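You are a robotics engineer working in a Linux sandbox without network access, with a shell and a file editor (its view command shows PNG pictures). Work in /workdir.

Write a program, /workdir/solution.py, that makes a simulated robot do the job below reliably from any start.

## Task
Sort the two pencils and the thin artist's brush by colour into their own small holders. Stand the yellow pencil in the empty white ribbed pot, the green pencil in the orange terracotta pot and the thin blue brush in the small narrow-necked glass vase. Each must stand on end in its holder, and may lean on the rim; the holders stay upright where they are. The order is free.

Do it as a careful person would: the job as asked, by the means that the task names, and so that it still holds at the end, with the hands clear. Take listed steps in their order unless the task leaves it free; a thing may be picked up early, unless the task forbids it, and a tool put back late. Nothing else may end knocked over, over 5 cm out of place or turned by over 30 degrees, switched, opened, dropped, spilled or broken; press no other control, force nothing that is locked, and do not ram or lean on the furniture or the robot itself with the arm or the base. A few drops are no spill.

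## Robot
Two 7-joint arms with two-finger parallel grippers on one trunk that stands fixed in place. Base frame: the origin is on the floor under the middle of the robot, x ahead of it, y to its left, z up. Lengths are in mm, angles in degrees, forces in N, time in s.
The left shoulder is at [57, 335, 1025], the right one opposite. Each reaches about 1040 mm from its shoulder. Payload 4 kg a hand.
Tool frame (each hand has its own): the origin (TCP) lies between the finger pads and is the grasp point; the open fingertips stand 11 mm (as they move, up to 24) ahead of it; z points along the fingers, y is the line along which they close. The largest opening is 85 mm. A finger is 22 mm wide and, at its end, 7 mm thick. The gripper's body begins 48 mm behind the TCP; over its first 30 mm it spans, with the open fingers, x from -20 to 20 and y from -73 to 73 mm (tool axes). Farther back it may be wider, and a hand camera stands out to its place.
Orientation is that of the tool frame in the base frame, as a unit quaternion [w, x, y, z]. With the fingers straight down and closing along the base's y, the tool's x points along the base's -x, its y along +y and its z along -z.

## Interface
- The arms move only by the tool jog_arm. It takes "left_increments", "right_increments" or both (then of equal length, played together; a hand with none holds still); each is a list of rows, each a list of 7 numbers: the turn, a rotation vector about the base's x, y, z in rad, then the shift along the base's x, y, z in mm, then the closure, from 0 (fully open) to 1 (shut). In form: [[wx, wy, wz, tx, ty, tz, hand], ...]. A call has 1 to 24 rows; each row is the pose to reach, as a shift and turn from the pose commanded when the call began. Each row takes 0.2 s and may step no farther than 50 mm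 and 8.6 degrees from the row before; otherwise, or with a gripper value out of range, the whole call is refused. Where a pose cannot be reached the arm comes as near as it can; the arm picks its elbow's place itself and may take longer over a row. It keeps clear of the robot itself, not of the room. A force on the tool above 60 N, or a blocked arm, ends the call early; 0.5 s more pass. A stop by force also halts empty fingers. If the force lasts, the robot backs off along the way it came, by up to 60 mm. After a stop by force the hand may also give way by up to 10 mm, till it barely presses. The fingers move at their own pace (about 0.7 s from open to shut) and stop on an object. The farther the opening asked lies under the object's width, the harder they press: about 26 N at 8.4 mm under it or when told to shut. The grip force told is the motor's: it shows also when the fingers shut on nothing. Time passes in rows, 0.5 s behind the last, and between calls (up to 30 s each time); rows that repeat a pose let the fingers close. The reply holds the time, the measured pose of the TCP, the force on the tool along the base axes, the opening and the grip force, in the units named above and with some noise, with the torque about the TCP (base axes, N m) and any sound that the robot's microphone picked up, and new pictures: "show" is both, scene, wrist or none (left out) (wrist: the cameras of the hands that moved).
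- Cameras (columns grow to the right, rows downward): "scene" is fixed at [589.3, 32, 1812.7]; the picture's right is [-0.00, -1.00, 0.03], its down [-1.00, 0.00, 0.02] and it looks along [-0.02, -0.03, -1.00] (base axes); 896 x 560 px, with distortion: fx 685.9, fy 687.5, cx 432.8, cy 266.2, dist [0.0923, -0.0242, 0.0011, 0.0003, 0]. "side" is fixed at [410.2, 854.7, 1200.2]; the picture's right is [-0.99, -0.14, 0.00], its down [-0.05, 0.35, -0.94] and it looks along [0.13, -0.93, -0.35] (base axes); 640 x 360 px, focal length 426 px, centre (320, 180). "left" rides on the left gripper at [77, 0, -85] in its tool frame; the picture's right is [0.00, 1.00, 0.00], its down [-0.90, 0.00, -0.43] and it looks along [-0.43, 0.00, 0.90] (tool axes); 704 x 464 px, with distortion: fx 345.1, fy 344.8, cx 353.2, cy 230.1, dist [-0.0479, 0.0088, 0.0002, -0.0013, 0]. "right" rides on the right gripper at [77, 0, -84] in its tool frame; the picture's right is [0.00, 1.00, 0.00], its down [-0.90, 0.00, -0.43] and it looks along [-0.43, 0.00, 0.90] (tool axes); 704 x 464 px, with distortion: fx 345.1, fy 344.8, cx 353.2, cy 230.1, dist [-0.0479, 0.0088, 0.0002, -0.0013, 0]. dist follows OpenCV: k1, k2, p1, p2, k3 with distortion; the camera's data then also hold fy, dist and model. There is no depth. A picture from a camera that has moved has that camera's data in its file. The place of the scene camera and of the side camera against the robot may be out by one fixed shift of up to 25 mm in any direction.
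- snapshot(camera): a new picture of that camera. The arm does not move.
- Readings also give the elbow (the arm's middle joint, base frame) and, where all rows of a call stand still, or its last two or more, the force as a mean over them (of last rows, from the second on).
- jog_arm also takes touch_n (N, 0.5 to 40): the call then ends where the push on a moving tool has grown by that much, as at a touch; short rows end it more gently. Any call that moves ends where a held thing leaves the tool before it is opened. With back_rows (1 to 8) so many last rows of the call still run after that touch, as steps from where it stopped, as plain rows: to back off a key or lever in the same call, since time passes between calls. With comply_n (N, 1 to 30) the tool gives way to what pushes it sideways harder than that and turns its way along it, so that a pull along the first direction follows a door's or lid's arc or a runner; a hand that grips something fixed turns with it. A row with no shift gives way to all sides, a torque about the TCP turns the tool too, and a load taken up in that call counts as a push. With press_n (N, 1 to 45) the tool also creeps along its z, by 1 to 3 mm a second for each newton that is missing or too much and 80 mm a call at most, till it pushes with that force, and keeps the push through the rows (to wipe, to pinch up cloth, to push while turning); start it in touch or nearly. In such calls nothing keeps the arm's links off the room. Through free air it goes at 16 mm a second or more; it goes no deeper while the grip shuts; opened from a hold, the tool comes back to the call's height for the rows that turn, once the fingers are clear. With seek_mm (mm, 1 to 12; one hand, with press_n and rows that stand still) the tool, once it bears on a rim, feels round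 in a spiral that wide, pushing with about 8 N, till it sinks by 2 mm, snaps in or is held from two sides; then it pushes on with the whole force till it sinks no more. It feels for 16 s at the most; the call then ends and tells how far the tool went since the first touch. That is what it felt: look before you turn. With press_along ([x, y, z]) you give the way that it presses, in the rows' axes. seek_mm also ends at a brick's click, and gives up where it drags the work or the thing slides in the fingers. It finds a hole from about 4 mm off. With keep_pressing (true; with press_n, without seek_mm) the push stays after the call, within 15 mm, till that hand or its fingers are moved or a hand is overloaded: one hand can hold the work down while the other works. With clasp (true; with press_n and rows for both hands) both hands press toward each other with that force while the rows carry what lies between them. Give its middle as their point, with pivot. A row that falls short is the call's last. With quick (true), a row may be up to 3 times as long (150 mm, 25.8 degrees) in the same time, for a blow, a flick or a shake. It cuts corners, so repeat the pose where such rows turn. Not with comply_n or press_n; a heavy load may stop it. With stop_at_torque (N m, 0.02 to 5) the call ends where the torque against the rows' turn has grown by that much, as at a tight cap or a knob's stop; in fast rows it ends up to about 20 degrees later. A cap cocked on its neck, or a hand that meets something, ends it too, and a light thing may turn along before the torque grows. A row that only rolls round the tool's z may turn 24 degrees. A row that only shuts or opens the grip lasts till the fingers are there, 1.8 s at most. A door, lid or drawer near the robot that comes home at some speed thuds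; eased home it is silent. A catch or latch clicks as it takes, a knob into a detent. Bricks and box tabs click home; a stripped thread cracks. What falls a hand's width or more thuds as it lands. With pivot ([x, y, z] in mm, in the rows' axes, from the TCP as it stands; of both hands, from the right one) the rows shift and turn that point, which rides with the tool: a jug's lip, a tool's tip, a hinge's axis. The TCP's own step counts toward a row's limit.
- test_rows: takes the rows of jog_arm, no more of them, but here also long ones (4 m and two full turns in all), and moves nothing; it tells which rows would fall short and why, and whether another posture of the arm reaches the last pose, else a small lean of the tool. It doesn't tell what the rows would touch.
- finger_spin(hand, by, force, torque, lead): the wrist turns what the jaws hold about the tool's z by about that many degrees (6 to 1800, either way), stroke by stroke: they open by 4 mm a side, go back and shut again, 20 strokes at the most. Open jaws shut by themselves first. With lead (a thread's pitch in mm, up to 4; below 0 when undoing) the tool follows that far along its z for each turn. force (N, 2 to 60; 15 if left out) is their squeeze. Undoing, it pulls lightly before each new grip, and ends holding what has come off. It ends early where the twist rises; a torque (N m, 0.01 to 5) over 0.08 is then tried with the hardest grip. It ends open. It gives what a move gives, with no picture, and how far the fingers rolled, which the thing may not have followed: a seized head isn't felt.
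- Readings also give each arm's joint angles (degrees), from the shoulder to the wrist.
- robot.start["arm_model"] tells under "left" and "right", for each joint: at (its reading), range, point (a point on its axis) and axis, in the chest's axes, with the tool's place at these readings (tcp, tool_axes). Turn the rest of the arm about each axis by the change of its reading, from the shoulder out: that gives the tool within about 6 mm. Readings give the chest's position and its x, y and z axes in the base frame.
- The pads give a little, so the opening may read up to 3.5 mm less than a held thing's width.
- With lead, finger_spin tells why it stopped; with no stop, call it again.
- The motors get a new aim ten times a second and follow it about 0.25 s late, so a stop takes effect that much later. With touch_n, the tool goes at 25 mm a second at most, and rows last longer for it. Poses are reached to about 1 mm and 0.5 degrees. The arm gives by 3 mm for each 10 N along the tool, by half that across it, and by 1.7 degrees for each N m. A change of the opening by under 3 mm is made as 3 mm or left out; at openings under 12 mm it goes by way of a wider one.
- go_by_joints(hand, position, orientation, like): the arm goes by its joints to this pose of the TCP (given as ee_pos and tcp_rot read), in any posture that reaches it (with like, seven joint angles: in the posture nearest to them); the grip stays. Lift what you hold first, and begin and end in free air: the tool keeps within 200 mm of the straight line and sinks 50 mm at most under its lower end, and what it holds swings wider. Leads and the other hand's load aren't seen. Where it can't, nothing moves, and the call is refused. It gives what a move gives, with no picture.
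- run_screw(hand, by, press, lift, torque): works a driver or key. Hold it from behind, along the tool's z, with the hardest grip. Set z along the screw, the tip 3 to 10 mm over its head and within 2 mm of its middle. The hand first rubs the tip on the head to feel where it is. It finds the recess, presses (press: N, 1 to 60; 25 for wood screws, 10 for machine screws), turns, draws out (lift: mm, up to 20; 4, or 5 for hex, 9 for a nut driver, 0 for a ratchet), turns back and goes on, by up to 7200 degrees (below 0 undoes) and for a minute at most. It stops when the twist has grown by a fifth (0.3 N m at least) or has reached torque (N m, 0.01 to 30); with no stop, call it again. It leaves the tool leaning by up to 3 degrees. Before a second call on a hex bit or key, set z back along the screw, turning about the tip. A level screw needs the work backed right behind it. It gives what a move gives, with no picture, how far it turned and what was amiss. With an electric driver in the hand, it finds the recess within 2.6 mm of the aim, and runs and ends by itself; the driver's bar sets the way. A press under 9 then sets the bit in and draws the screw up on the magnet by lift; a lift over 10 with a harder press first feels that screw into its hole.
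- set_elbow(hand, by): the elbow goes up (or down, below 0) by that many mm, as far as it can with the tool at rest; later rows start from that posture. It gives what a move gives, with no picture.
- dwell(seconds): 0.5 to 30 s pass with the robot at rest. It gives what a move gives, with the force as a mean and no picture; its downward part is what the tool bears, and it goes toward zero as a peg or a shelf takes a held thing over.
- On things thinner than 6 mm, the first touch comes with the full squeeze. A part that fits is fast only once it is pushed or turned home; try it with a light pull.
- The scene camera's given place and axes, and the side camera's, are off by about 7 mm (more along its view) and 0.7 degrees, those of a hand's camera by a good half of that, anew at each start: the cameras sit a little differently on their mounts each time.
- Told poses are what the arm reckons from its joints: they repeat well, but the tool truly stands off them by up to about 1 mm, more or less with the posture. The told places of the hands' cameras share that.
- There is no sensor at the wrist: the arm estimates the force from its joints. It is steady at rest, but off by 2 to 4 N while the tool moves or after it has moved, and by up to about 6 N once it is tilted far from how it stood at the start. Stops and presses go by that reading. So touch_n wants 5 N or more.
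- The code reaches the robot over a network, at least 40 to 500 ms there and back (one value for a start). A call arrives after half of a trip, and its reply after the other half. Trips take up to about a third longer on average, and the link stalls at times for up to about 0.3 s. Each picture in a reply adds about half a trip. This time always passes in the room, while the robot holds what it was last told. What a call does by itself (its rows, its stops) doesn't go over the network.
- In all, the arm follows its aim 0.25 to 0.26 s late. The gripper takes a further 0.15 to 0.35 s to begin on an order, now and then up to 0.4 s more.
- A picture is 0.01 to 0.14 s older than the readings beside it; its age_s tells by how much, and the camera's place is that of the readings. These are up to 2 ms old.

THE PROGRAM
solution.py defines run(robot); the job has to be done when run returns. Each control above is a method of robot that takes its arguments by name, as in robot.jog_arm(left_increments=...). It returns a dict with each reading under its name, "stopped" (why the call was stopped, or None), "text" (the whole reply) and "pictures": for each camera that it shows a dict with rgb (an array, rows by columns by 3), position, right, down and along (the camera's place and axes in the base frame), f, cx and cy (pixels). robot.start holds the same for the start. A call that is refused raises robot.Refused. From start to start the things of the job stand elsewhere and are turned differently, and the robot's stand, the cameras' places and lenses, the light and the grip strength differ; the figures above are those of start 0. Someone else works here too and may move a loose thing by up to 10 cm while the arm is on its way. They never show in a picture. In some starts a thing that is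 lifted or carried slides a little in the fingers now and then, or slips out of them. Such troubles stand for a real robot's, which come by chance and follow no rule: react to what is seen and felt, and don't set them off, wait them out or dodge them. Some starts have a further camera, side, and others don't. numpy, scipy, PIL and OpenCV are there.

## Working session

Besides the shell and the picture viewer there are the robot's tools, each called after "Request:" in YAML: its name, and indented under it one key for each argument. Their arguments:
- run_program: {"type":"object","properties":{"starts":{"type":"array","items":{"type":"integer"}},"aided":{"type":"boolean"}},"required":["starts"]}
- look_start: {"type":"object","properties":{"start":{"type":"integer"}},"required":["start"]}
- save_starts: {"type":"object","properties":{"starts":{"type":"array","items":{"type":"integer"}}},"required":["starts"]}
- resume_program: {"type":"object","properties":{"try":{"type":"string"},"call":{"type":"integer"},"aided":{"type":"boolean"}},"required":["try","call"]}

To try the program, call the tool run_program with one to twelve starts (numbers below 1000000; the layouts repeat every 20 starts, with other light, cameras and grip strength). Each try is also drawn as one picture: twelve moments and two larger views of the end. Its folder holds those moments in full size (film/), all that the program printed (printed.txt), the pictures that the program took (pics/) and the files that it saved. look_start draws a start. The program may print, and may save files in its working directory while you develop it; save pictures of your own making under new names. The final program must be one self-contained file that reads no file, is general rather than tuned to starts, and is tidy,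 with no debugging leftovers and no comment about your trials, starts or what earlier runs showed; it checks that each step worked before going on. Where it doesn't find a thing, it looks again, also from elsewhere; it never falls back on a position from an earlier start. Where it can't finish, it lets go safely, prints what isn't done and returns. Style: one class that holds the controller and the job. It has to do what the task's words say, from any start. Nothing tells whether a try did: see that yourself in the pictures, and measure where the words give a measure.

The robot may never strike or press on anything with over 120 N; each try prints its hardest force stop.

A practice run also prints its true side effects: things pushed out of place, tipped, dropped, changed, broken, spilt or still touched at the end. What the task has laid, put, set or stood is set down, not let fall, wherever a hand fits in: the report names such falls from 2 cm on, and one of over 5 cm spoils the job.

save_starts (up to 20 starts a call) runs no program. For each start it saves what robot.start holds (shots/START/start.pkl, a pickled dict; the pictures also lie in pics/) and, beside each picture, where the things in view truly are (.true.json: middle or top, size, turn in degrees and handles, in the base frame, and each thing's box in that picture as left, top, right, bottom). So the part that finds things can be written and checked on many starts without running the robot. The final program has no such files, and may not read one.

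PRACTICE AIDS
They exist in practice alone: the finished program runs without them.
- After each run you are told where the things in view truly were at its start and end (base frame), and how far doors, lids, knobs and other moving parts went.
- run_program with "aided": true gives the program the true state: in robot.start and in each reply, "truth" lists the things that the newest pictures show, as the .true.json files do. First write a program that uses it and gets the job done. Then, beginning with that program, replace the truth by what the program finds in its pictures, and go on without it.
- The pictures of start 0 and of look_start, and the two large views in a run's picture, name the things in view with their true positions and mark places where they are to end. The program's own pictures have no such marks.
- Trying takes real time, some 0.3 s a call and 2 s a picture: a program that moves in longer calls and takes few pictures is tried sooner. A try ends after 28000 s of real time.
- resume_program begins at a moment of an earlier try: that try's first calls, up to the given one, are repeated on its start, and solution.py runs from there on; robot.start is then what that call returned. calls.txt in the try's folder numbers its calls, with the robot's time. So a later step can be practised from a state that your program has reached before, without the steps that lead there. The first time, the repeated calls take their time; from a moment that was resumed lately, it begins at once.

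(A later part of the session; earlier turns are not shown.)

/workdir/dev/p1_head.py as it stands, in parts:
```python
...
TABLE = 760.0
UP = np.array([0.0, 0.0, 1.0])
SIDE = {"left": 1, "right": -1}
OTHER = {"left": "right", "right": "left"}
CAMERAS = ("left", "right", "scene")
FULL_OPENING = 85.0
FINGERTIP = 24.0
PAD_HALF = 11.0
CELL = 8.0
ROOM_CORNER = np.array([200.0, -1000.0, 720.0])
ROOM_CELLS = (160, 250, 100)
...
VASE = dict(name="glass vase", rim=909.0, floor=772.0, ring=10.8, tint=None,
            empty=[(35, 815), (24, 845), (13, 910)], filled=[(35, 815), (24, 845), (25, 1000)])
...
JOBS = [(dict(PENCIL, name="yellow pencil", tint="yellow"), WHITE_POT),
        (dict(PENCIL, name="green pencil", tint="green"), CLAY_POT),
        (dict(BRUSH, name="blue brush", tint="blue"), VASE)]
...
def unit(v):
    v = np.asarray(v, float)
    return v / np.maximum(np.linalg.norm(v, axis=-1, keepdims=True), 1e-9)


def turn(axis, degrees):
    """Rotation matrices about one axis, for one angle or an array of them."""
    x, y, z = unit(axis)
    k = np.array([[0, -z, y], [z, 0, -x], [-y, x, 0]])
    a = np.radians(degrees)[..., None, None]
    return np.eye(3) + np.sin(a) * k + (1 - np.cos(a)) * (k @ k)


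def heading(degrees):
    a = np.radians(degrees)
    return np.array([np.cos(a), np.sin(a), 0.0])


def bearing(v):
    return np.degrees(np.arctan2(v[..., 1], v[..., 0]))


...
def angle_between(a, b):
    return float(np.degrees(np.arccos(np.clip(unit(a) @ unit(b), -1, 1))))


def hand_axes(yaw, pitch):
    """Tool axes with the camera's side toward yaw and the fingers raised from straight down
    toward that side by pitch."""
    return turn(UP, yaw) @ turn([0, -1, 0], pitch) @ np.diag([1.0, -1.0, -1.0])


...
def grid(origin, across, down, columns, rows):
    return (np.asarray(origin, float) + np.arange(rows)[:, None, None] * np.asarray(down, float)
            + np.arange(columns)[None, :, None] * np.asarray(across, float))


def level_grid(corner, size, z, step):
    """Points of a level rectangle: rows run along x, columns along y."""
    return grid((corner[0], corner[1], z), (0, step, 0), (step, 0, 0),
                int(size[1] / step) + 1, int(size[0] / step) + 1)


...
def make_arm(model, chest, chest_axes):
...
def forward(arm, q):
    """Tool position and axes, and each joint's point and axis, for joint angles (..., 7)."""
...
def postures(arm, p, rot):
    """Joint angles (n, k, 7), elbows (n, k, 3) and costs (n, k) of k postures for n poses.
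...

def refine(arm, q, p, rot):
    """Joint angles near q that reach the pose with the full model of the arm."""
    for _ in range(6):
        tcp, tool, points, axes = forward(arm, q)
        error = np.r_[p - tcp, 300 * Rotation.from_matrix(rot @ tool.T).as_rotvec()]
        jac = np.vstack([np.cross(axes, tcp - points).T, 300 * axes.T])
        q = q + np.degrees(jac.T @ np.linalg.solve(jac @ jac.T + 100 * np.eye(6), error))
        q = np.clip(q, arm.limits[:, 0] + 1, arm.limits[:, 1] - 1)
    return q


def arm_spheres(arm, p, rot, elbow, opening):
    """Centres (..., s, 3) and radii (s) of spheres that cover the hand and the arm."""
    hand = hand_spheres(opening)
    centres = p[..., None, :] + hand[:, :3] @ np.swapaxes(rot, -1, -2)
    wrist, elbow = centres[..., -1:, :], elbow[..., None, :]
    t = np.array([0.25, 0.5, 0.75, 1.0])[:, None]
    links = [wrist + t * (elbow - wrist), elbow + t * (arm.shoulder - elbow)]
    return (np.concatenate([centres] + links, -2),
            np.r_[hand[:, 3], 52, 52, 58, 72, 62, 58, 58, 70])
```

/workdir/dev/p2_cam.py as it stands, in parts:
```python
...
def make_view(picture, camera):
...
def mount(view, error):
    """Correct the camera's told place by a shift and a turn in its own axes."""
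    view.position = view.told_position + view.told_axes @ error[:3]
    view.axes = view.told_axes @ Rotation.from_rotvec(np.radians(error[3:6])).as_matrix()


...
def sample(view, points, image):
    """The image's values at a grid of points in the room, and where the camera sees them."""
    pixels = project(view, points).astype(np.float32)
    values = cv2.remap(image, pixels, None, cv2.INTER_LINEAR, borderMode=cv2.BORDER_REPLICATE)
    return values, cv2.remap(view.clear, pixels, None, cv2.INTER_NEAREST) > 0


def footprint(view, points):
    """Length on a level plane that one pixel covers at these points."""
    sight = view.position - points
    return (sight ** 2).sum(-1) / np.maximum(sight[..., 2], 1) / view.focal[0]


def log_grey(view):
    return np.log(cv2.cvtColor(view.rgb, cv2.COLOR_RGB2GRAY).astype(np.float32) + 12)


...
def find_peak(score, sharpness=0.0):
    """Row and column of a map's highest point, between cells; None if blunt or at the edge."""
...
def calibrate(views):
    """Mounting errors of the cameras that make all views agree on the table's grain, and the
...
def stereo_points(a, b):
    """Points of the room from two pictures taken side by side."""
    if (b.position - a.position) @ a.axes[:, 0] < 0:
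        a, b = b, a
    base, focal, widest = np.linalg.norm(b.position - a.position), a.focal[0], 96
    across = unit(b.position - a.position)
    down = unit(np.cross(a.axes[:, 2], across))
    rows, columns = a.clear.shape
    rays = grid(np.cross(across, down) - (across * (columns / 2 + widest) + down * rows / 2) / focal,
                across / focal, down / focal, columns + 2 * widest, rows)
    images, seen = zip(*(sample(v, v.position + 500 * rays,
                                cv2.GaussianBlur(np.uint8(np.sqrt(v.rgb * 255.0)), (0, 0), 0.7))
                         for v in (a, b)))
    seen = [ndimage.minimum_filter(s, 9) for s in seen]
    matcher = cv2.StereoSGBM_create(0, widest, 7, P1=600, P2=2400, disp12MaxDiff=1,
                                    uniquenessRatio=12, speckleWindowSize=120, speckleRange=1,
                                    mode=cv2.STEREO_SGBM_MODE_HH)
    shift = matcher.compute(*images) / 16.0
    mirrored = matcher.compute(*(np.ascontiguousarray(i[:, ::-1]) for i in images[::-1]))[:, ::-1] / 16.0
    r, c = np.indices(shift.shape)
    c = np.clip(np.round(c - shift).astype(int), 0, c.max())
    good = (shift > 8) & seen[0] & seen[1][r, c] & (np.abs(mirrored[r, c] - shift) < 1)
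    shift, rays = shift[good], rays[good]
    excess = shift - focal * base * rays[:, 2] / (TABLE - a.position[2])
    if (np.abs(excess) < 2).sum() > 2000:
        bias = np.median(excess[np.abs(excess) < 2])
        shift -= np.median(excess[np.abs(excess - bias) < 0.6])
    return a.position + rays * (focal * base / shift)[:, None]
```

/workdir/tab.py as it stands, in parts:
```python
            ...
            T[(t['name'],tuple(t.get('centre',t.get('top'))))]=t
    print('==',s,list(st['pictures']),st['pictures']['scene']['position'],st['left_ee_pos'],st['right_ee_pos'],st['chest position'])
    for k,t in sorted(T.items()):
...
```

```bash
cd /workdir; python3 - <<'E'
import re
s=open('dev/p1_head.py').read()
a=s.index('def refine('); b=s.index('def arm_spheres(')
open('dev/p1_head.py','w').write(s[:a]+s[b:])
E
cat > dev/p3_find.py <<'E'


# ---------------------------------------------------------------------------- finding things

def tint_map(view, tint):
    """Per pixel, how strongly it shows a colour: about 0.2 on the paint, 0 or less on wood."""
    r, g, b = np.moveaxis(cv2.GaussianBlur(view.rgb, (0, 0), 0.6) * np.float32(view.gain), -1, 0)
    excess = {"yellow": lambda: np.minimum(2 * g - r - b, 2.5 * (r - b) - 2 * (g - b)),
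              "green": lambda: g - np.maximum(r, b),
              "blue": lambda: b - np.maximum(r, g),
              "clay": lambda: r + b - 2 * g - 2 * np.maximum(b - 0.8 * g, 0),
              "grey": lambda: 0.7 * (np.minimum(r, np.minimum(g, b)) * 1.8 - np.maximum(r, np.maximum(g, b))),
              "pale": lambda: b - g}[tint]()
    return excess / (r + g + b + 30)


def strongest_line(image, points, view, length, through=None):
    """The straight run of thin colour that best fills a length: its middle and direction."""
    values, seen = sample(view, points, image)
    across, down = points[0, 1] - points[0, 0], points[1, 0] - points[0, 0]
    step = np.linalg.norm(across)
    disc = cv2.getStructuringElement(cv2.MORPH_ELLIPSE, (int(8 / step) * 2 + 1,) * 2)
    thin = np.minimum(cv2.morphologyEx(values, cv2.MORPH_TOPHAT, disc), values + 0.02)
    r, c = np.nonzero((thin > 0.055) & seen)
    if len(r) * step ** 2 < 100:
        return None
    found, best = None, 0
    for a in np.radians(np.arange(0, 180, 1.5)):
        way = unit(across) * np.cos(a) + unit(down) * np.sin(a)
        side = unit(down) * np.cos(a) - unit(across) * np.sin(a)
        u, v = points[r, c] @ way, points[r, c] @ side
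        u0, v0 = u.min() - length, v.min() - 8
        counts = np.zeros((int((v.max() - v0) / 2) + 5, int((u.max() + length - u0) / 6) + 1), np.float32)
        np.add.at(counts, (((v - v0) / 2).astype(int), ((u - u0) / 6).astype(int)), step ** 2)
        cover = cv2.blur(np.sqrt(np.minimum(cv2.blur(counts, (1, 3)) / 12, 1).clip(0)), (int(length / 12) * 2 + 1, 1))
        if through is not None:
            cover[np.abs(v0 + 2 * np.arange(len(cover)) - through @ side) > 25] = 0
        i, j = np.unravel_index(cover.argmax(), cover.shape)
        if cover[i, j] > best:
            best, normal = cover[i, j], np.cross(way, side)
            found = (way * (u0 + 6 * j + 3) + side * (v0 + 2 * i + 1)
                     + normal * (points[0, 0] @ normal), way)
    return found


def trace_paint(view, stick, points, through=None):
    """The painted part of a stick on the plane of a grid of points.

    Gives its two ends, whether each is seen to end there, and its width along the way."""
    image = tint_map(view, stick["tint"])
    length = stick["paint"][1] - stick["paint"][0]
    line = strongest_line(image, points, view, length, through)
    if line is None:
        return None
    middle, way = line
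    normal = unit(np.cross(points[0, 1] - points[0, 0], points[1, 0] - points[0, 0]))
    along, across = np.arange(-length, length), np.arange(-13, 13.1, 0.5)
    for _ in range(3):
        side = np.cross(normal, way)
        strip = middle + along[:, None, None] * way + across[:, None] * side
        values, seen = sample(view, strip, image)
        values = cv2.blur(values, (1, 3))
        flanks = np.maximum(values[:, :7].mean(1), values[:, -7:].mean(1))
        core = values[:, 16:-16].max(1)
        seen = seen[:, 20:-20].all(1)
        strength = np.minimum(core - flanks, core + 0.03) * seen
        level = np.percentile(strength[np.abs(along) < length / 2], 75)
        painted = strength > max(0.4 * level, 0.035)
        runs, count = ndimage.label(ndimage.binary_closing(painted, np.ones(11)) | painted)
        if not count:
            return None
        run = runs == 1 + np.bincount(runs[painted]).argmax() - 1
        used = run & painted
        if used.sum() < 40:
            return None
        body = np.maximum(values - ((core + np.maximum(flanks, -0.1)) / 2)[:, None], 0)[:, 8:-8]
        centres = body @ across[8:-8] / (body.sum(1) + 1e-6)
        weights = np.ones(used.sum())
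        for _ in range(4):
            slope, offset = np.polyfit(along[used], centres[used], 1, w=weights)
            weights = 1 / np.hypot(1, (centres[used] - offset - slope * along[used]) / 0.4)
        first, last = np.nonzero(run)[0][[0, -1]]
        ends = middle + along[[first, last], None] * (way + slope * side) + offset * side
        middle, way = ends.mean(0), unit(way + slope * side)
    plain = seen & (flanks < 0.4 * level)
    return Record(ends=ends, length=np.linalg.norm(ends[1] - ends[0]), level=level,
                  cover=used.sum() / run.sum(), widths=(body[run] > 0).sum(1) / 2,
                  closed=[first > 8 and plain[first - 8:first].all(),
                          last < len(along) - 9 and plain[last:last + 9].all()])


def find_lying(view, stick, near=None):
    """A stick lying on the table and seen whole: its blunt end and the way to its other end."""
    z = TABLE + stick["radius"]
    points = (level_grid((280, -750), (900, 1500), z, 1.5) if near is None
              else level_grid(near[:2] - 190, (380, 380), z, 1.0))
    paint = trace_paint(view, stick, points)
    start, stop = stick["paint"]
    if paint is None or paint.cover < 0.8 or abs(paint.length - (stop - start)) > 14:
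        return None
    way = unit(paint.ends[1] - paint.ends[0])
    if stick["reversible"]:
        beyond = np.arange(3, 21)[:, None] * way
        pale = sample(view, np.array([paint.ends[0] - beyond, paint.ends[1] + beyond]),
                      tint_map(view, "pale"))[0].mean(1)
        way *= 1 if pale[0] > pale[1] else -1
        blunt = paint.ends.mean(0) - way * (start + stop) / 2
    else:
        third = len(paint.widths) // 3
        forwards = paint.widths[:third].mean() < paint.widths[-third:].mean()
        way *= 1 if forwards else -1
        blunt = paint.ends[int(forwards)] - way * stop
    return Record(blunt=blunt, way=way, middle=blunt + way * stick["length"] / 2,
                  blur=float(footprint(view, blunt + way * stick["length"] / 2)))


def rim_map(view, holder, points):
    """For each point of a level grid, how well the holder's rim shows round it (up to 1), and
    what share of that rim is in view."""
    step = np.linalg.norm(points[0, 1] - points[0, 0])
    gap = 2.8 if holder["tint"] is None else 4.5
    pad = int((holder["ring"] + gap) / step) + 2
    rows, columns = points.shape[:2]
    wide = grid(points[0, 0] - (pad * step, pad * step, 0), (0, step, 0), (step, 0, 0),
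                columns + 2 * pad, rows + 2 * pad)
    grey, seen = sample(view, wide, log_grey(view))
    seen = np.float32(seen & (footprint(view, wide) < 1.2 * gap))

    def moved(image, radius, way):
        shift = np.float32([[1, 0, pad + radius * way[1] / step], [0, 1, pad + radius * way[0] / step]])
        return cv2.warpAffine(image, shift, (columns, rows), flags=cv2.INTER_LINEAR | cv2.WARP_INVERSE_MAP)

    if holder["tint"] is not None:
        tinted = np.clip(sample(view, wide, tint_map(view, holder["tint"]))[0] / 0.08, 0, 1)
    total, share, colour = (np.zeros((rows, columns), np.float32) for _ in range(3))
    for way in map(heading, range(0, 360, 12)):
        inner, on, outer = (moved(grey, holder["ring"] + d, way) for d in (-gap, 0, gap))
        here = moved(seen, holder["ring"], way)
        if holder["tint"] is None:
            total += here * np.tanh(np.maximum(np.minimum(inner, outer) - on, -0.03) / 0.2)
        else:
            total += here * (np.tanh((on - inner) / 0.15) + np.tanh((on - outer) / 0.15)) / 2
            colour += here * moved(tinted, 0.8 * holder["ring"], way)
        share += here
    score = total / np.maximum(share, 20)
    if holder["tint"] is not None:
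        score *= np.clip(2.5 * colour / np.maximum(share, 1) - 1, 0, 1)
    return score, share / 30


def find_rim(views, holder, near=None, reach=130):
    """The middle of the holder's rim as the views agree on it, or None."""
    step = 1.0 if holder["tint"] is None else 2.0
    points = (level_grid((300, -700), (850, 1300), holder["rim"], step) if near is None
              else level_grid(near[:2] - reach, (2 * reach,) * 2, holder["rim"], step))
    votes = np.zeros(points.shape[:2], np.float32)
    for view in views:
        score, share = rim_map(view, holder, points)
        votes += (cv2.dilate(score, np.ones((3, 3))) - 0.2) * (share > 0.6)
    centre = points[np.unravel_index(votes.argmax(), votes.shape)]
    points = level_grid(centre[:2] - 6, (12, 12), holder["rim"], 0.5)
    information, weighted, scores = np.zeros((2, 2)), np.zeros(2), []
    for view in views:
        score, share = rim_map(view, holder, points)
        peak = find_peak(score)
        if peak is None or score.max() < 0.3 or share.mean() < 0.6:
            continue
        sight = centre - view.position
        way = unit(sight)
        weight = (np.eye(3) - np.outer(way, way))[:2, :2] * score.max() / (1 + (sight @ sight) / 300 ** 2)
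        information += weight
        weighted += weight @ (points[0, 0, :2] + 0.5 * peak)
        scores.append(float(score.max()))
    if not scores:
        return None
    return Record(centre=np.r_[np.linalg.solve(information, weighted), holder["rim"]],
                  best=max(scores), count=len(scores))
E
cat > dev/p4_ctl.py <<'E'


# ---------------------------------------------------------------------------- the job

def run(robot):
    Sorter(robot).work()


class Sorter:
    """Controller and job. A step that goes wrong raises RuntimeError and is taken up again."""

    def __init__(self, robot):
        self.robot = robot
        self.readings = {}
        self.note(robot.start)
        chest = np.array(robot.start["chest position"]), np.array(robot.start["chest axes"])
        self.arms = {h: make_arm(robot.start["arm_model"][h], *chest) for h in SIDE}
        self.closure = {h: 0.0 for h in SIDE}
        self.held = {h: None for h in SIDE}
        self.mounts = {c: np.zeros(6) for c in CAMERAS}
        self.gains = {c: np.ones(3) for c in CAMERAS}
        self.clutter = None
        self.rims = {}
        self.filled = set()

    # ------------------------------------------------------------------------ readings

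    def note(self, reply):
        self.readings.update({k: v for k, v in reply.items() if k.startswith(tuple(SIDE))})
        return reply.get("stopped")

    def pose(self, hand):
        w, x, y, z = self.readings[f"{hand}_tcp_rot"]
        return np.array(self.readings[f"{hand}_ee_pos"]), Rotation.from_quat([x, y, z, w]).as_matrix()

    def joints(self, hand):
        return np.array(self.readings[f"{hand}_joint angles"])

    def opening(self, hand):
        return self.readings[f"{hand}_gripper_width"]

    def look(self, camera):
        view = make_view(self.robot.snapshot(camera=camera)["pictures"][camera], camera)
        mount(view, self.mounts[camera])
        view.gain = self.gains[camera]
        return view

    # ------------------------------------------------------------------------ clearance

    def room_gap(self, points, skip=None):
        """Distance from points to the nearest clutter or holder, the table left out."""
        gap = np.full(points.shape[:-1], 500.0)
        if self.clutter is not None:
            cells = np.clip((points - ROOM_CORNER) // CELL, 0, np.array(ROOM_CELLS) - 1).astype(int)
            gap = self.clutter[cells[..., 0], cells[..., 1], cells[..., 2]]
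        for _, holder in JOBS:
            if holder["name"] in self.rims and holder is not skip:
                aside = np.linalg.norm(points[..., :2] - self.rims[holder["name"]][:2], axis=-1)
                for radius, top in holder["filled" if holder["name"] in self.filled else "empty"]:
                    out, over = aside - radius, points[..., 2] - top
                    gap = np.minimum(gap, np.hypot(np.maximum(out, 0), np.maximum(over, 0)))
        return gap

    def body(self, hand):
        """Spheres that cover an arm as it stands, with what it holds."""
        p, rot = self.pose(hand)
        centres, radii = arm_spheres(self.arms[hand], p, rot, np.array(self.readings[f"{hand}_elbow"]),
                                     self.opening(hand))
        if self.held[hand] is not None:
            centres = np.vstack([centres, p + self.stick_points(self.held[hand]) @ rot.T])
            radii = np.r_[radii, np.full(len(centres) - len(radii), 15)]
        return centres, radii

    @staticmethod
    def stick_points(hold):
        return hold.tip + np.linspace(0, hold.stick["length"], 9)[:, None] * hold.way

    def crowding(self, hand, p, rot, elbow, opening, mind_other=True):
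        """Cost of an arm's nearness to the room and the robot; infinite where it would touch."""
        centres, radii = arm_spheres(self.arms[hand], p, rot, elbow, opening)
        gap = self.room_gap(centres) - radii
        gap[..., 6:] = np.minimum(gap[..., 6:], centres[..., 6:, 2] - radii[6:] - TABLE)
        gap = np.minimum(gap, np.linalg.norm(centres[..., :2], axis=-1) - radii - 90)
        to_base = np.linalg.norm(centres[..., :-5, :2] - self.arms[hand].shoulder[:2], axis=-1)
        gap[..., :-5] = np.minimum(gap[..., :-5], to_base - radii[:-5] - 60)
        if mind_other:
            for centre, radius in zip(*self.body(OTHER[hand])):
                gap = np.minimum(gap, np.linalg.norm(centres - centre, axis=-1) - radii - radius - 25)
        wanted = np.where(centres[..., 2] > 1050, 80, 35)
        cost = (np.maximum(1 - gap / wanted, 0) ** 2).sum(-1) * 2
        return np.where(gap.min(-1) < 2, np.inf, cost)

    def rate(self, hand, stages, mind_other=True):
        """Best posture for each of n candidates that pass through stages (p, rot, opening).

        Gives the joint angles (stages, n, 7) and the costs (n)."""
        solved = [postures(self.arms[hand], p, rot) for p, rot, _ in stages]
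        total = sum(cost for _, _, cost in solved) / len(stages)
        for (a, _, _), (b, _, _) in zip(solved, solved[1:]):
            total += ((a - b) ** 2).sum(-1) / 90 ** 2
        total[total > np.sort(total, axis=1)[:, 7:8]] = np.inf
        for (p, rot, opening), (_, elbow, _) in zip(stages, solved):
            n, k = np.nonzero(np.isfinite(total))
            total[n, k] += self.crowding(hand, p[n], rot[n], elbow[n, k], opening, mind_other)
        near = (((solved[0][0] - self.joints(hand)) / 400) ** 2).sum(-1)
        n, k = np.arange(len(total)), (total + near).argmin(1)
        return np.array([q[n, k] for q, _, _ in solved]), total[n, k]

    # ------------------------------------------------------------------------ motion

    def rows(self, hand, goals, step):
        """Poses from the present one through the goals, in steps that jog_arm takes."""
        p, rot = self.pose(hand)
        path = []
        for goal, goal_rot in goals:
            swing = Rotation.from_matrix(goal_rot @ rot.T).as_rotvec()
            count = int(max(np.linalg.norm(goal - p), np.linalg.norm(swing) * 300) / step) + 1
            path += [(p + (goal - p) * t, Rotation.from_rotvec(swing * t).as_matrix() @ rot)
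                     for t in np.arange(1, count + 1) / count]
            p, rot = goal, goal_rot
        return path

    def increments(self, hand, path):
        p, rot = self.pose(hand)
        return {f"{hand}_increments": [
            np.r_[Rotation.from_matrix(r @ rot.T).as_rotvec(), x - p, self.closure[hand]].tolist()
            for x, r in path]}

    def glide(self, hand, *goals, step=30, touch=None):
        """Move in straight lines through the goals (p, rot). Tells whether a touch ended it."""
        path = self.rows(hand, goals, step)
        extra = {} if touch is None else {"touch_n": touch}
        for i in range(0, len(path), 24):
            stopped = self.note(self.robot.jog_arm(**self.increments(hand, path[i:i + 24]), **extra))
            self.check_hold(hand)
            if stopped and touch is None:
                raise RuntimeError(f"the {hand} arm was stopped: {stopped}")
            if stopped:
                return True
        if np.linalg.norm(self.pose(hand)[0] - goals[-1][0]) > 8:
            raise RuntimeError(f"the {hand} hand fell short of its goal")
        return False

    def fingers(self, hand, opening):
        self.closure[hand] = 1 - opening / FULL_OPENING
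        still = [0.0] * 6 + [self.closure[hand]]
        self.note(self.robot.jog_arm(**{f"{hand}_increments": [still] * 6}))

    def check_hold(self, hand):
        if self.held[hand] is not None and self.opening(hand) < 1.2:
            name, self.held[hand] = self.held[hand].stick["name"], None
            raise RuntimeError(f"the {name} has slipped out of the fingers")

    def route_cost(self, hand, stops):
        """Cost of moving by the joints through a list of postures."""
        q = np.vstack([np.linspace(a, b, int(np.abs(a - b).max() / 4) + 2)[1:] for a, b in zip(stops, stops[1:])])
        p, rot, points, _ = forward(self.arms[hand], q)
        cost = self.crowding(hand, p, rot, points[:, 3], self.opening(hand))
        cost += (np.maximum(np.abs(p[:, 1]) - 700, 0) / 50) ** 2 + (np.maximum(p[:, 2] - 1350, 0) / 50) ** 2
        if self.held[hand] is not None:
            stick = p[:, None] + self.stick_points(self.held[hand]) @ np.swapaxes(rot, 1, 2)
            gap = np.minimum(self.room_gap(stick), stick[..., 2] - TABLE).min(1)
            for centre, radius in zip(*self.body(OTHER[hand])):
                gap = np.minimum(gap, np.linalg.norm(stick - centre, axis=-1).min(1) - radius - 20)
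            cost += np.where(gap < 8, np.inf, 3 * np.maximum(1 - gap / 45, 0) ** 2)
        return cost.max() + cost.sum() / 10 + len(q) / 30 + 0.3 * len(stops)

    def routes(self, hand, goal):
        """Clear ways from the present posture to the goal's, the best first."""
        arm, start = self.arms[hand], self.joints(hand)

        def shifted(q, by):
            p, rot = forward(arm, q)[:2]
            options, _, cost = postures(arm, (p + by)[None], rot[None])
            cost = cost[0] + ((options[0] - q) ** 2).sum(-1) / 30 ** 2
            return [options[0, cost.argmin()]] if np.isfinite(cost.min()) else []

        shifts = [(0, 0, 90), (-80, 0, 160), (-60, 150 * SIDE[hand], 130)]
        leads, tails = ([[]] + [shifted(q, by) for by in shifts] for q in (start, goal))
        options = [a + b for a in leads for b in tails]
        options += [shifted((start + goal) / 2, by) for by in shifts + [(100, 0, 60), (0, 0, 250)]]
        costs = [self.route_cost(hand, [start] + via + [goal]) for via in options]
        return [options[i] + [goal] for i in np.argsort(costs) if np.isfinite(costs[i])]

    def swing(self, hand, goal):
        """Go by the joints to a posture, on a way that is clear. Tells whether it got there."""
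        for attempt in range(3):
            routes = self.routes(hand, goal)
            if len(routes) <= attempt:
                return False
            try:
                for stop in routes[attempt]:
                    start = self.joints(hand)
                    for q in np.linspace(start, stop, int(np.abs(stop - start).max() / 75) + 2)[1:]:
                        self.go(hand, q)
                return True
            except self.robot.Refused:
                continue
        return False

    def go(self, hand, q):
        p, rot = forward(self.arms[hand], q)[:2]
        stopped = self.note(self.robot.go_by_joints(
            hand=hand, position=p.tolist(), like=q.tolist(),
            orientation=np.roll(Rotation.from_matrix(rot).as_quat(), 1).tolist()))
        self.check_hold(hand)
        if stopped:
            raise RuntimeError(f"the {hand} arm was stopped: {stopped}")

    def visit(self, hand, p, yaw, pitch):
        """Bring the hand to a pose in free air. Tells whether it got there."""
        p, rot = np.array(p, float), hand_axes(yaw, pitch)
        if np.abs(self.pose(hand)[0] - p).max() < 10 and np.abs(self.pose(hand)[1] - rot).max() < 0.05:
            return True
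        q, cost = self.rate(hand, [(p[None], rot[None], self.opening(hand))])
        return bool(np.isfinite(cost[0])) and self.swing(hand, q[0, 0])

    def park(self, hand):
        return self.visit(hand, (400, 530 * SIDE[hand], 1170), -25 * SIDE[hand], 45)

    # ------------------------------------------------------------------------ survey

    def survey(self):
        """Look the table over, calibrate the cameras, find the holders and map the clutter."""
        views = [make_view(self.robot.start["pictures"][h], h) for h in SIDE]
        pairs = []
        p, rot = self.pose("right")
        self.glide("right", (np.array([440, -430, 1170.0]), rot))
        for hand, side in SIDE.items():
            if self.visit(hand, (520, 170 * side, 1130), -90 * side, 35):
                views.append(self.look(hand))
            for p, pitch in (((520, 170 * side, 1180), 42), ((600, 200 * side, 1230), 78)):
                if self.visit(hand, p, 0, pitch):
                    views.append(self.look(hand))
                    self.glide(hand, (np.array(p) + (0, 60.0 * side, 0), self.pose(hand)[1]), step=20)
                    views.append(self.look(hand))
                    pairs.append(views[-2:])
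            if self.park(hand):
                views.append(self.look(hand))
        views.append(self.look("scene"))
        errors, left_over = calibrate(views)
        if left_over > 3:
            raise RuntimeError("the cameras could not be calibrated")
        self.mounts = dict(zip(CAMERAS, errors))
        self.balance_colours(views)
        for _, holder in JOBS:
            rim = find_rim(views, holder)
            if rim is not None and rim.count >= 2:
                self.rims[holder["name"]] = rim.centre
        self.map_clutter(np.vstack([stereo_points(*pair) for pair in pairs]))
        return views

    def balance_colours(self, views):
        """Gains for each camera that give the table its usual colour."""
        points = level_grid((450, -400), (250, 800), TABLE, 4)
        for camera in CAMERAS:
            own = [view for view in views if view.camera == camera]
            wood = np.median(np.vstack([rgb[seen] for rgb, seen in
                                        (sample(view, points, view.rgb) for view in own)]), axis=0)
            self.gains[camera] = np.clip(np.array([1.42, 1, 0.62]) * wood[1] / wood, 0.8, 1.25)
            for view in own:
                view.gain = self.gains[camera]

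    def map_clutter(self, points):
        """Distance field of all that stands on the table, but for the holders."""
        points = points[(points[:, 2] > TABLE + 22) & (points[:, 0] > 380)]
        for _, holder in JOBS:
            if holder["name"] in self.rims:
                aside = np.linalg.norm(points[:, :2] - self.rims[holder["name"]][:2], axis=1)
                points = points[(aside > holder["empty"][0][0] + 25) | (points[:, 2] > holder["rim"] + 50)]
        counts = np.histogramdd((points - ROOM_CORNER) / CELL, ROOM_CELLS, [(0, n) for n in ROOM_CELLS])[0]
        solid = (counts > 0) & (ndimage.uniform_filter(counts, 3) * 27 > 25)
        low = int((1000 - ROOM_CORNER[2]) / CELL)
        solid[..., :low] = np.maximum.accumulate(solid[..., low - 1::-1], axis=2)[..., ::-1]
        self.clutter = np.maximum(ndimage.distance_transform_edt(~solid) - 0.5, 0) * CELL
E
cat > dev/p5_job.py <<'E'

    def work(self):
        self.survey()
E
cat > dev/dbg.py <<'E'


import pickle, time
LOG=[]
_look=Sorter.look; _note=Sorter.note; _survey=Sorter.survey; _go=Sorter.go; _mc=Sorter.map_clutter
np.set_printoptions(suppress=True,linewidth=200,precision=1)
def slim(v):
    d=dict(vars(v)); d['rgb']=cv2.imencode('.png',d['rgb'])[1]; del d['clear']; return d
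def dlook(s,c):
    r=s.robot.snapshot(camera=c); v=make_view(r['pictures'][c],c); mount(v,s.mounts[c]); v.gain=s.gains[c]
    v.truth=r.get('truth'); v.poses={h:s.pose(h) for h in SIDE}; v.n=len(LOG); v.clock=s.clock
    v.held={h:None if s.held[h] is None else dict(vars(s.held[h])) for h in SIDE}; v.rims=dict(s.rims)
    v.tag=sys._getframe(1).f_code.co_name
    LOG.append(v); return v
def dnote(s,r):
    s.clock=r.get('clock',getattr(s,'clock',0)); s.reply=r
    if r.get('stopped'): print('   STOP',s.clock,r['stopped'])
    return _note(s,r)
def dgo(s,h,q):
    t=s.clock
    try: _go(s,h,q)
    except s.robot.Refused as e: print('   REFUSED',h,q,e); raise
    if np.abs(s.joints(h)-q).max()>8: print('   go differs',h,q,s.joints(h))
def dsurvey(s):
    t=time.process_time(); V=_survey(s); s.survey_views=V
    print('survey',s.clock,'cpu',round(time.process_time()-t),len(V),{k:v for k,v in s.rims.items()}); return V
def dmc(s,P):
    _mc(s,P); np.savez_compressed('clutter.npz',c=s.clutter.astype(np.float16))
import sys
Sorter.look=dlook; Sorter.note=dnote; Sorter.go=dgo; Sorter.survey=dsurvey; Sorter.map_clutter=dmc
def run(robot):
    s=Sorter(robot)
    try: s.work()
    finally:
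        pickle.dump(dict(views=[slim(v) for v in LOG],survey=[slim(v) for v in getattr(s,'survey_views',[])],rims=s.rims,mounts=s.mounts),open('log.pkl','wb'))
E
cat > dev/build.sh <<'E'
cd /workdir; cat dev/p1_head.py dev/p2_cam.py dev/p3_find.py dev/p4_ctl.py dev/p5_job.py > dev/lib.py
cat dev/lib.py "$@" > solution.py; python3 -m py_compile solution.py
E
sh dev/build.sh dev/dbg.py
```

```text
(no output)
```

Request:
run_program:
  starts: [3,15]

```text
start 3: the program crashed; ended at 14 s after 7 calls; force stops 0; side effects: none; picture: runs/004_start3/film.png
truly, at the start (base frame, mm): pencil middle [557.0, 294.0, 764.0], turned 110.0 degrees; ribbed pot middle [822.0, 175.0, 807.0], turned -12.0 degrees; pencil middle [543.0, 60.0, 764.0], turned -132.0 degrees; spare pot top [786.0, 18.0, 767.0], turned -80.0 degrees; art brush middle [656.0, 32.0, 765.0], turned 75.0 degrees; bud vase top [623.0, -344.0, 772.0], turned 117.0 degrees; small moss ball middle [745.0, 385.0, 850.0], turned -90.0 degrees; moss crumb middle [714.0, 303.0, 763.0], turned -22.0 degrees; moss crumb middle [732.0, 253.0, 764.0], turned -59.0 degrees; grey pot middle [745.0, 385.0, 791.0], turned -90.0 degrees; moss crumb middle [740.0, 315.0, 764.0], turned 2.0 degrees; moss crumb middle [770.0, 294.0, 764.0], turned -75.0 degrees
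truly, at the end (base frame, mm): pencil middle [557.0, 294.0, 764.0], turned 110.0 degrees; ribbed pot middle [822.0, 175.0, 807.0], turned -12.0 degrees; pencil middle [543.0, 60.0, 764.0], turned -132.0 degrees; spare pot top [786.0, 18.0, 767.0], turned -80.0 degrees; art brush middle [656.0, 32.0, 765.0], turned 75.0 degrees; bud vase top [623.0, -344.0, 772.0], turned 117.0 degrees; bud vase middle [623.0, -344.0, 835.0], turned 117.0 degrees; rubber stamp middle [725.0, -270.0, 799.0], turned -90.0 degrees; small moss ball middle [745.0, 385.0, 850.0], turned -90.0 degrees; moss crumb middle [732.0, 253.0, 764.0], turned -59.0 degrees; moss crumb middle [714.0, 303.0, 763.0], turned -22.0 degrees; terracotta pot middle [786.0, 18.0, 809.0], turned -80.0 degrees
Traceback (most recent call last):
  File "solution.py", line 830, in run
    try: s.work()
         ~~~~~~^^
  File "solution.py", line 797, in work
    self.survey()
    ~~~~~~~~~~~^^
  File "solution.py", line 822, in dsurvey
    t=time.process_time(); V=_survey(s); s.survey_views=V
                             ~~~~~~~^^^
  File "solution.py", line 769, in survey
    self.map_clutter(np.vstack([stereo_points(*pair) for pair in pairs]))
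                     ~~~~~~~~~^^^^^^^^^^^^^^^^^^^^^^^^^^^^^^^^^^^^^^^^^^
ValueError: need at least one array to concatenate

start 15: the program crashed; ended at 14 s after 7 calls; force stops 0; side effects: none; picture: runs/004_start15/film.png
truly, at the start (base frame, mm): pencil middle [513.0, 162.0, 764.0], turned 12.0 degrees; ribbed pot middle [845.0, 75.0, 807.0], turned 17.0 degrees; pencil middle [493.0, 20.0, 764.0], turned 152.0 degrees; spare pot top [789.0, -75.0, 767.0], turned 93.0 degrees; art brush middle [655.0, -128.0, 765.0], turned -121.0 degrees; bud vase top [656.0, -394.0, 772.0], turned 79.0 degrees; bud vase middle [656.0, -394.0, 835.0], turned 79.0 degrees
truly, at the end (base frame, mm): pencil middle [513.0, 162.0, 764.0], turned 12.0 degrees; ribbed pot middle [845.0, 75.0, 807.0], turned 17.0 degrees; pencil middle [493.0, 20.0, 764.0], turned 152.0 degrees; spare pot top [789.0, -75.0, 767.0], turned 93.0 degrees; art brush middle [655.0, -128.0, 765.0], turned -121.0 degrees; bud vase top [656.0, -394.0, 772.0], turned 79.0 degrees; small moss ball middle [745.0, 285.0, 850.0], turned -90.0 degrees; moss crumb middle [714.0, 203.0, 763.0], turned -22.0 degrees; moss crumb middle [732.0, 153.0, 764.0], turned -59.0 degrees; bud vase middle [656.0, -394.0, 835.0], turned 79.0 degrees; grey pot middle [745.0, 285.0, 791.0], turned -90.0 degrees; moss crumb middle [740.0, 215.0, 764.0], turned 2.0 degrees; terracotta pot middle [789.0, -75.0, 809.0], turned 93.0 degrees; moss crumb middle [770.0, 194.0, 764.0], turned -75.0 degrees; rubber stamp middle [725.0, -370.0, 799.0], turned -90.0 degrees
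Traceback (most recent call last):
  File "solution.py", line 830, in run
    try: s.work()
         ~~~~~~^^
  File "solution.py", line 797, in work
    self.survey()
    ~~~~~~~~~~~^^
  File "solution.py", line 822, in dsurvey
    t=time.process_time(); V=_survey(s); s.survey_views=V
                             ~~~~~~~^^^
  File "solution.py", line 769, in survey
    self.map_clutter(np.vstack([stereo_points(*pair) for pair in pairs]))
                     ~~~~~~~~~^^^^^^^^^^^^^^^^^^^^^^^^^^^^^^^^^^^^^^^^^^
ValueError: need at least one array to concatenate
```

```bash
cd /workdir; ls runs; cat runs/004_start3/calls.txt | awk '{printf "%s %s; ",$2,$4}'
```

```text
002_start0
003_start11
003_start18
004_start15
004_start3
3.2 jog_arm; 7.1 go_by_joints; 7.2 snapshot; 10.2 go_by_joints; 13.0 go_by_joints; 13.3 snapshot; 13.5 snapshot; 
```

```bash
cd /workdir; python3 - <<'E'
s=open('dev/p4_ctl.py').read()
old=s[s.index("        to_base = np"):s.index("        if mind_other:\n            for centre")]
new='''        to_base = centres[..., :-5, :] - self.arms[hand].shoulder
        to_base[..., 2] = np.maximum(to_base[..., 2], 0)
        gap[..., :-5] = np.minimum(gap[..., :-5], np.linalg.norm(to_base, axis=-1) - radii[:-5] - 70)
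'''
open('dev/p4_ctl.py','w').write(s.replace(old,new))
E
cat > dev/p5_job.py <<'E'

    # ------------------------------------------------------------------------ planning

    @staticmethod
    def grip_pose(stick, lying, flipped, tilt):
        """Pose of the hand with its fingertips on the table round the stick, and the hold
        that this gives. The hand leans by tilt toward the end that will be the upper one."""
        way = -lying.way if flipped else lying.way
        tip = lying.blunt + lying.way * stick["length"] * flipped
        reach = stick["grip"] - 6 * flipped
        rot = hand_axes(bearing(way), -tilt)
        corner = np.array([PAD_HALF, 0, FINGERTIP])
        p = tip + way * (reach + PAD_HALF * max(1 - tilt / 30, 0.3)) - rot @ corner
        p[2] = TABLE - (rot @ corner)[2]
        return p, rot, Record(stick=stick, flipped=flipped, tip=(tip - p) @ rot, way=way @ rot)

    def stand_poses(self, hold, holder, rot):
        """Tool positions with the stick's tip over the mouth, and on the holder's floor."""
        above = self.rims[holder["name"]] + 30 * UP - rot @ hold.tip
        return above, above - (30 + holder["rim"] - holder["floor"]) * UP

    def plan_stand(self, hand, hold, holder):
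        """Ways to hold the stick over and in its holder: tool axes, first posture and cost."""
        pitch = np.degrees(np.arctan2(hold.way[0], -hold.way[2]))
        leans = [(0, 0, 0)] if holder is VASE else (
            [(LEAN, toward, 0) for toward in (0, 45, -45, 80, -80)]
            + [(LEAN, toward, 1) for toward in (120, -120)] + [(LEAN / 2, 90, 3), (LEAN / 2, -90, 3)])
        rot, extra = [], []
        for yaw in range(-180, 180, 12):
            for lean, toward, cost in leans:
                rot.append(turn(heading(yaw + toward + 90), lean) @ hand_axes(yaw, pitch))
                extra.append(cost)
        rot = np.array(rot)
        above, down = self.stand_poses(hold, holder, rot)
        stages = [(above, rot, 8), (down, rot, RELEASE), (down - 55 * rot[:, :, 2], rot, RELEASE)]
        q, cost = self.rate(hand, stages, mind_other=False)
        return rot, q[0], cost + extra

    def plan_pick(self, stick, lying, holder):
        """Grips on a lying stick from which it can be stood in its holder, the best first."""
        plans = []
        for hand in SIDE:
            for flipped in (False, True)[:1 + stick["reversible"]]:
                for tilt in (0, 10, 20, 30):
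                    p, rot, hold = self.grip_pose(stick, lying, flipped, tilt)
                    stages = [((p + HOVER * UP)[None], rot[None], FULL_OPENING), (p[None], rot[None], PINCH)]
                    q, cost = self.rate(hand, stages, mind_other=False)
                    if not np.isfinite(cost[0]):
                        continue
                    _, ends, costs = self.plan_stand(hand, hold, holder)
                    total = cost[0] + (costs + (((ends - q[0]) / 150) ** 2).sum(-1)).min()
                    total += ((tilt - 15) / 15) ** 2 + 0.5 * flipped
                    if np.isfinite(total):
                        plans.append(Record(hand=hand, flipped=flipped, tilt=tilt, hover=q[0, 0], cost=total))
        return sorted(plans, key=lambda plan: plan.cost)

    def plan_watch(self, hand, targets, facing=None, keep_off=(), heights=(25, 40, 55)):
        """Postures from which a hand's camera sees the target points, the best first.

        facing is the normal of a plane that must not be seen edge on."""
        middle = targets.mean(0)
        azimuth, height, distance, roll = (a.ravel() for a in np.meshgrid(
            np.arange(0, 360, 20), heights, (270, 350, 450, 580), (-45, 0, 45)))
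        rot = (turn(UP, azimuth) @ turn([0, 1, 0], height) @ turn([1, 0, 0], roll) @ hand_axes(0, 103))
        sight = (turn(UP, azimuth) @ turn([0, 1, 0], height))[:, :, 0]
        eyes = middle - sight * distance[:, None]
        extra = (distance / 330) ** 2 + (roll / 70) ** 2
        if facing is not None:
            squarely = np.abs(sight @ facing)
            extra += np.where(squarely < 0.4, np.inf, 6 * (1 - squarely) ** 2)
        others, radii = self.body(OTHER[hand])
        lines = eyes[:, None, None] + np.linspace(0, 0.94, 25)[:, None, None] * (targets - eyes[:, None, None])
        for centre, radius in zip(others[6:31], radii[6:31]):
            extra[np.linalg.norm(lines - centre, axis=-1).min((1, 2)) < radius] = np.inf
        extra[self.room_gap(lines[:, :21]).min((1, 2)) < 3] = np.inf
        p = eyes - rot @ CAMERA_AT
        keep = np.isfinite(extra)
        if not keep.any():
            return []
        q, cost = self.rate(hand, [(p[keep], rot[keep], FULL_OPENING)])
        cost = cost + extra[keep] + (((q[0] - self.joints(hand)) / 250) ** 2).sum(-1)
        centres, sizes = arm_spheres(self.arms[hand], p[keep], rot[keep],
                                     forward(self.arms[hand], q[0])[2][:, 3], FULL_OPENING)
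        for shift in keep_off:
            for centre, radius in zip(others + shift, radii):
                cost[(np.linalg.norm(centres - centre, axis=-1) - sizes).min(1) < radius + 30] = np.inf
        return [q[0, i] for i in np.argsort(cost) if np.isfinite(cost[i])]
E
sed -i 's/^PAD_HALF = 11.0/PAD_HALF = 11.0\nCAMERA_AT = np.array([77.0, 0.0, -85.0])\nPINCH = 24.0\nRELEASE = 40.0\nHOVER = 100.0\nLEAN = 24.0/' dev/p1_head.py
cat > dev/mech.py <<'E'

def tr(s,v=None):
    T=(v.truth if v is not None else s.reply.get('truth')) or []
    return [(t['name'],t['centre'],t['yaw'],t['tilt'],t['foot_top_z']) for t in T if t['name'] in('pencil','art brush') and t['centre'][2]>767 or t['name']=='bud vase' and 'centre' in t]
def work(s):
    V=s.survey()
    for stick,holder in JOBS:
      try:
        F=[f for f in (find_lying(v,stick) for v in V) if f is not None]
        lying=min(F,key=lambda f:f.blur)
        print('==',stick['name'],len(F),lying.middle,bearing(lying.way).round())
        t=time.process_time(); plans=s.plan_pick(stick,lying,holder)
        print([(p.hand,p.flipped,p.tilt,round(p.cost,1)) for p in plans[:5]],round(time.process_time()-t,1))
        plan=plans[0]; h=plan.hand; o=OTHER[h]
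        s.park(o)
        print('swing',s.swing(h,plan.hover),s.clock)
        l2=find_lying(s.look(h),stick,lying.middle)
        print('near',l2 and (l2.middle,bearing(l2.way).round(1)))
        if l2: lying=l2
        p,rot,hold=s.grip_pose(stick,lying,plan.flipped,plan.tilt)
        s.closure[h]=1-PINCH/85
        s.glide(h,(p+60*UP,rot),(p+8*UP,rot),step=15)
        print('pre',s.pose(h)[0]-p,s.readings[h+'_force'],s.opening(h))
        print('touch',s.glide(h,(p-5*UP,rot),step=2,touch=6),s.pose(h)[0]-p,s.readings[h+'_force'])
        s.fingers(h,0); print('shut',s.opening(h),s.readings[h+'_grip_force'],s.pose(h)[0]-p,s.readings[h+'_force'])
        s.look(h)
        s.held[h]=hold
        s.glide(h,(p+15*UP,rot),step=5); s.glide(h,(p+HOVER*UP,rot),step=15)
        v=s.look(h); print('lifted',s.opening(h),tr(s,v),'expect',s.pose(h)[0]+s.pose(h)[1]@(hold.tip+hold.way*stick['length']/2))
        R,Q,C=s.plan_stand(h,hold,holder); C=C+(((Q-s.joints(h))/150)**2).sum(-1); k=C.argmin(); rot=R[k]
        print('stand',Q[k],C[k].round(1),rot[:,2].round(2).tolist(),(rot@hold.way).round(2).tolist())
        print('swing',s.swing(h,Q[k]),s.clock)
        p,r=s.pose(h); tip=p+r@hold.tip
        W=s.plan_watch(o,np.array([s.rims[holder['name']]+5*UP,tip,tip+r@hold.way*90]),r[:,1],[-150*UP,-150*UP-60*r[:,2]],(35,45,55))
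        print('watch',len(W),W and s.swing(o,W[0]),s.pose(o)[0],s.clock)
        v=s.look(o); s.look(h)
        print('above',s.opening(h),tr(s,v),'expect',p+r@(hold.tip+hold.way*stick['length']/2))
        paint=trace_paint(v,stick,grid(tip-r[:,0]*90-r[:,2]*170,r[:,2],r[:,0],340,300),p+r[:,2]*20)
        if paint:
            e=(paint.ends-p)@r; e=e[np.argsort(e[:,0])]; way=unit(e[1]-e[0])
            t2=e[0]-way*(stick['length']-stick['paint'][1] if hold.flipped else stick['paint'][0])
            print('in hand',hold.tip,t2,round(angle_between(way,hold.way),1),paint.length,paint.closed)
            hold.tip=t2
        rim=find_rim([v],holder,s.rims[holder['name']]); print('rim',rim)
        above,down=s.stand_poses(hold,holder,rot)
        s.glide(h,(above,rot),(above-15*UP,rot),step=5); s.look(o)
        s.glide(h,(above-60*UP,rot),step=5,touch=6); s.look(o)
        print('floor',s.glide(h,(down-8*UP,rot),step=5,touch=6),s.pose(h)[0]-down,s.readings[h+'_force'])
        v=s.look(o); print('in',tr(s,v))
        s.held[h]=None; s.fingers(h,RELEASE)
        v=s.look(o); print('released',tr(s,v))
        p=s.pose(h)[0]; s.glide(h,(p-55*rot[:,2],rot),(p-75*rot[:,2]+80*UP,rot),step=15)
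        s.filled.add(holder['name']); s.fingers(h,85)
        v=s.look(o); print('clear',tr(s,v),s.clock)
      except RuntimeError as e:
        print('FAIL',e,s.clock,tr(s,s.look('scene')))
        s.fingers(h,85)
      s.park(o); s.park(h)
    print(tr(s,s.look('scene')))
Sorter.work=work
E
sh dev/build.sh dev/dbg.py dev/mech.py
```

```text
(no output)
```

Request:
run_program:
  starts: [0]
  aided: true

```text
start 0: the program crashed; ended at 203 s after 78 calls; force stops 0; side effects: none; picture: runs/005_start0/film.png
truly, at the start (base frame, mm): pencil middle [583.0, 273.0, 764.0], turned 102.0 degrees; ribbed pot middle [775.0, 104.0, 807.0], turned -91.0 degrees; pencil middle [584.0, 39.0, 764.0], turned -55.0 degrees; spare pot top [789.0, -54.0, 767.0], turned 173.0 degrees; art brush middle [580.0, -80.0, 765.0], turned 0.0 degrees; bud vase top [457.0, -224.0, 772.0], turned -62.0 degrees; small moss ball middle [745.0, 335.0, 850.0], turned -90.0 degrees; moss crumb middle [714.0, 253.0, 763.0], turned -22.0 degrees; grey pot middle [745.0, 335.0, 791.0], turned -90.0 degrees; bud vase middle [457.0, -224.0, 835.0], turned -62.0 degrees; moss crumb middle [732.0, 203.0, 764.0], turned -59.0 degrees; moss crumb middle [740.0, 265.0, 764.0], turned 2.0 degrees; moss crumb middle [770.0, 244.0, 764.0], turned -75.0 degrees; hand vacuum power button middle [766.0, 533.0, 912.0], slid to -0.0 (shut 0.0, open 2.0); moss crumb middle [792.0, 279.0, 764.0], turned 8.0 degrees
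truly, at the end (base frame, mm): pencil middle [529.0, 302.0, 764.0], turned 103.0 degrees; ribbed pot middle [775.0, 104.0, 807.0], turned -91.0 degrees; pencil middle [809.0, -65.0, 832.0], turned -22.0 degrees; spare pot top [789.0, -54.0, 767.0], turned 173.0 degrees; art brush middle [580.0, -80.0, 765.0], turned 0.0 degrees; bud vase top [457.0, -224.0, 772.0], turned -62.0 degrees; hand vacuum power button middle [766.0, 533.0, 912.0], slid to -0.0 (shut 0.0, open 2.0)
truly, parts that move: hand vacuum power button slides from 0 (shut) to 2 (open) mm: -0 at the start, -0 to -0 on the way, -0 at the end; ink pad lid turns from 0 (shut) to 172 (open) degrees: 172 at the start, 172 to 172 on the way, 172 at the end; specimen scale tare button slides from 0 (shut) to 2 (open) mm: -0 at the start, -0 to -0 on the way, -0 at the end; fossils drawer slides from 0 (shut) to 150 (open) mm: 0 at the start, 0 to 0 on the way, 0 at the end
1
   STOP 113.3 stopped in row 7 (left hand): the force on the tool changed by as much as was asked; the commanded pose now lies on the row's line, as far along as the tool got
touch True [ 0.7 -0.6 -0.3] [-0.9, 1.2, -0.2]
shut 0.0 21.1 [ 0.7 -0.6 -0.3] [-1.5, 0.5, 0.1]
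FAIL the yellow pencil has slipped out of the fingers 118.0 []
== green pencil 8 [585.1  38.8 763.8] -54.0
[('right', False, 20, np.float64(0.6)), ('right', False, 10, np.float64(0.6)), ('left', False, 10, np.float64(1.0)), ('right', True, 10, np.float64(1.3)), ('right', True, 20, np.float64(1.4))] 0.9
swing True 146.8
near (array([582.1,  42.7, 763.8]), np.float64(-54.4))
pre [ 0.  -0.2  7.9] [2.6, 1.2, 0.5] 24.1
   STOP 152.2 stopped in row 7 (right hand): the force on the tool changed by as much as was asked; the commanded pose now lies on the row's line, as far along as the tool got
touch True [-0.4 -0.2  0.1] [2.9, -0.2, 0.3]
shut 7.6 26.1 [-0.2 -0.1  0.4] [3.7, 1.0, -0.3]
lifted 7.6 [('pencil', [584.0, 38.0, 864.0], -54.0, 0, [859.0, 868.0]), ('bud vase', [457.0, -224.0, 835.0], -62.0, 0, [760.0, 910.0])] expect [581.9  42.  863.8]
stand [ 31.9  56.    0.   36.5  41.4  64.3 -66.7] 0.4 [0.66, -0.29, -0.69] [0.37, -0.17, 0.91]
swing True 164.2
watch 32 True [771.2 108.6 957.8] 168.2
above 7.6 [('pencil', [823.0, -69.0, 969.0], -23.0, 66, [889.0, 1050.0])] expect [821.2 -67.  966.4]
in hand [-130.9    0.    71.6] [-127.8    0.    69.5] 0.1 96.0000009473485 [np.True_, np.False_]
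rim namespace(centre=array([790.2, -54.9, 857. ]), best=0.665289580821991, count=1)
   STOP 178.4 stopped in row 14 (right hand): the force on the tool changed by as much as was asked; the commanded pose now lies on the row's line, as far along as the tool got
floor True [ 0.7 -0.3 -0.6] [0.9, 0.8, 1.0]
in [('pencil', [823.0, -70.0, 846.0], -22.0, 65, [766.0, 926.0])]
released [('pencil', [809.0, -65.0, 832.0], -22.0, 49, [766.0, 898.0])]
clear [('pencil', [809.0, -65.0, 832.0], -22.0, 49, [766.0, 898.0])] 187.5
== blue brush 5 [581.5 -79.1 764.6] 0.0
[] 0.0
Traceback (most recent call last):
  File "solution.py", line 920, in run
    try: s.work()
         ~~~~~~^^
  File "solution.py", line 936, in work
    plan=plans[0]; h=plan.hand; o=OTHER[h]
         ~~~~~^^^
IndexError: list index out of range
```

```bash
cd /workdir; cat runs/005_start0/printed.txt | head -c 100
```

```text
   go differs left [-24.1  -0.9   0.  110.4 -45.3  29.8  68. ] [ -5.2  -1.5  18.6 110.9 -44.4  29.6 
```

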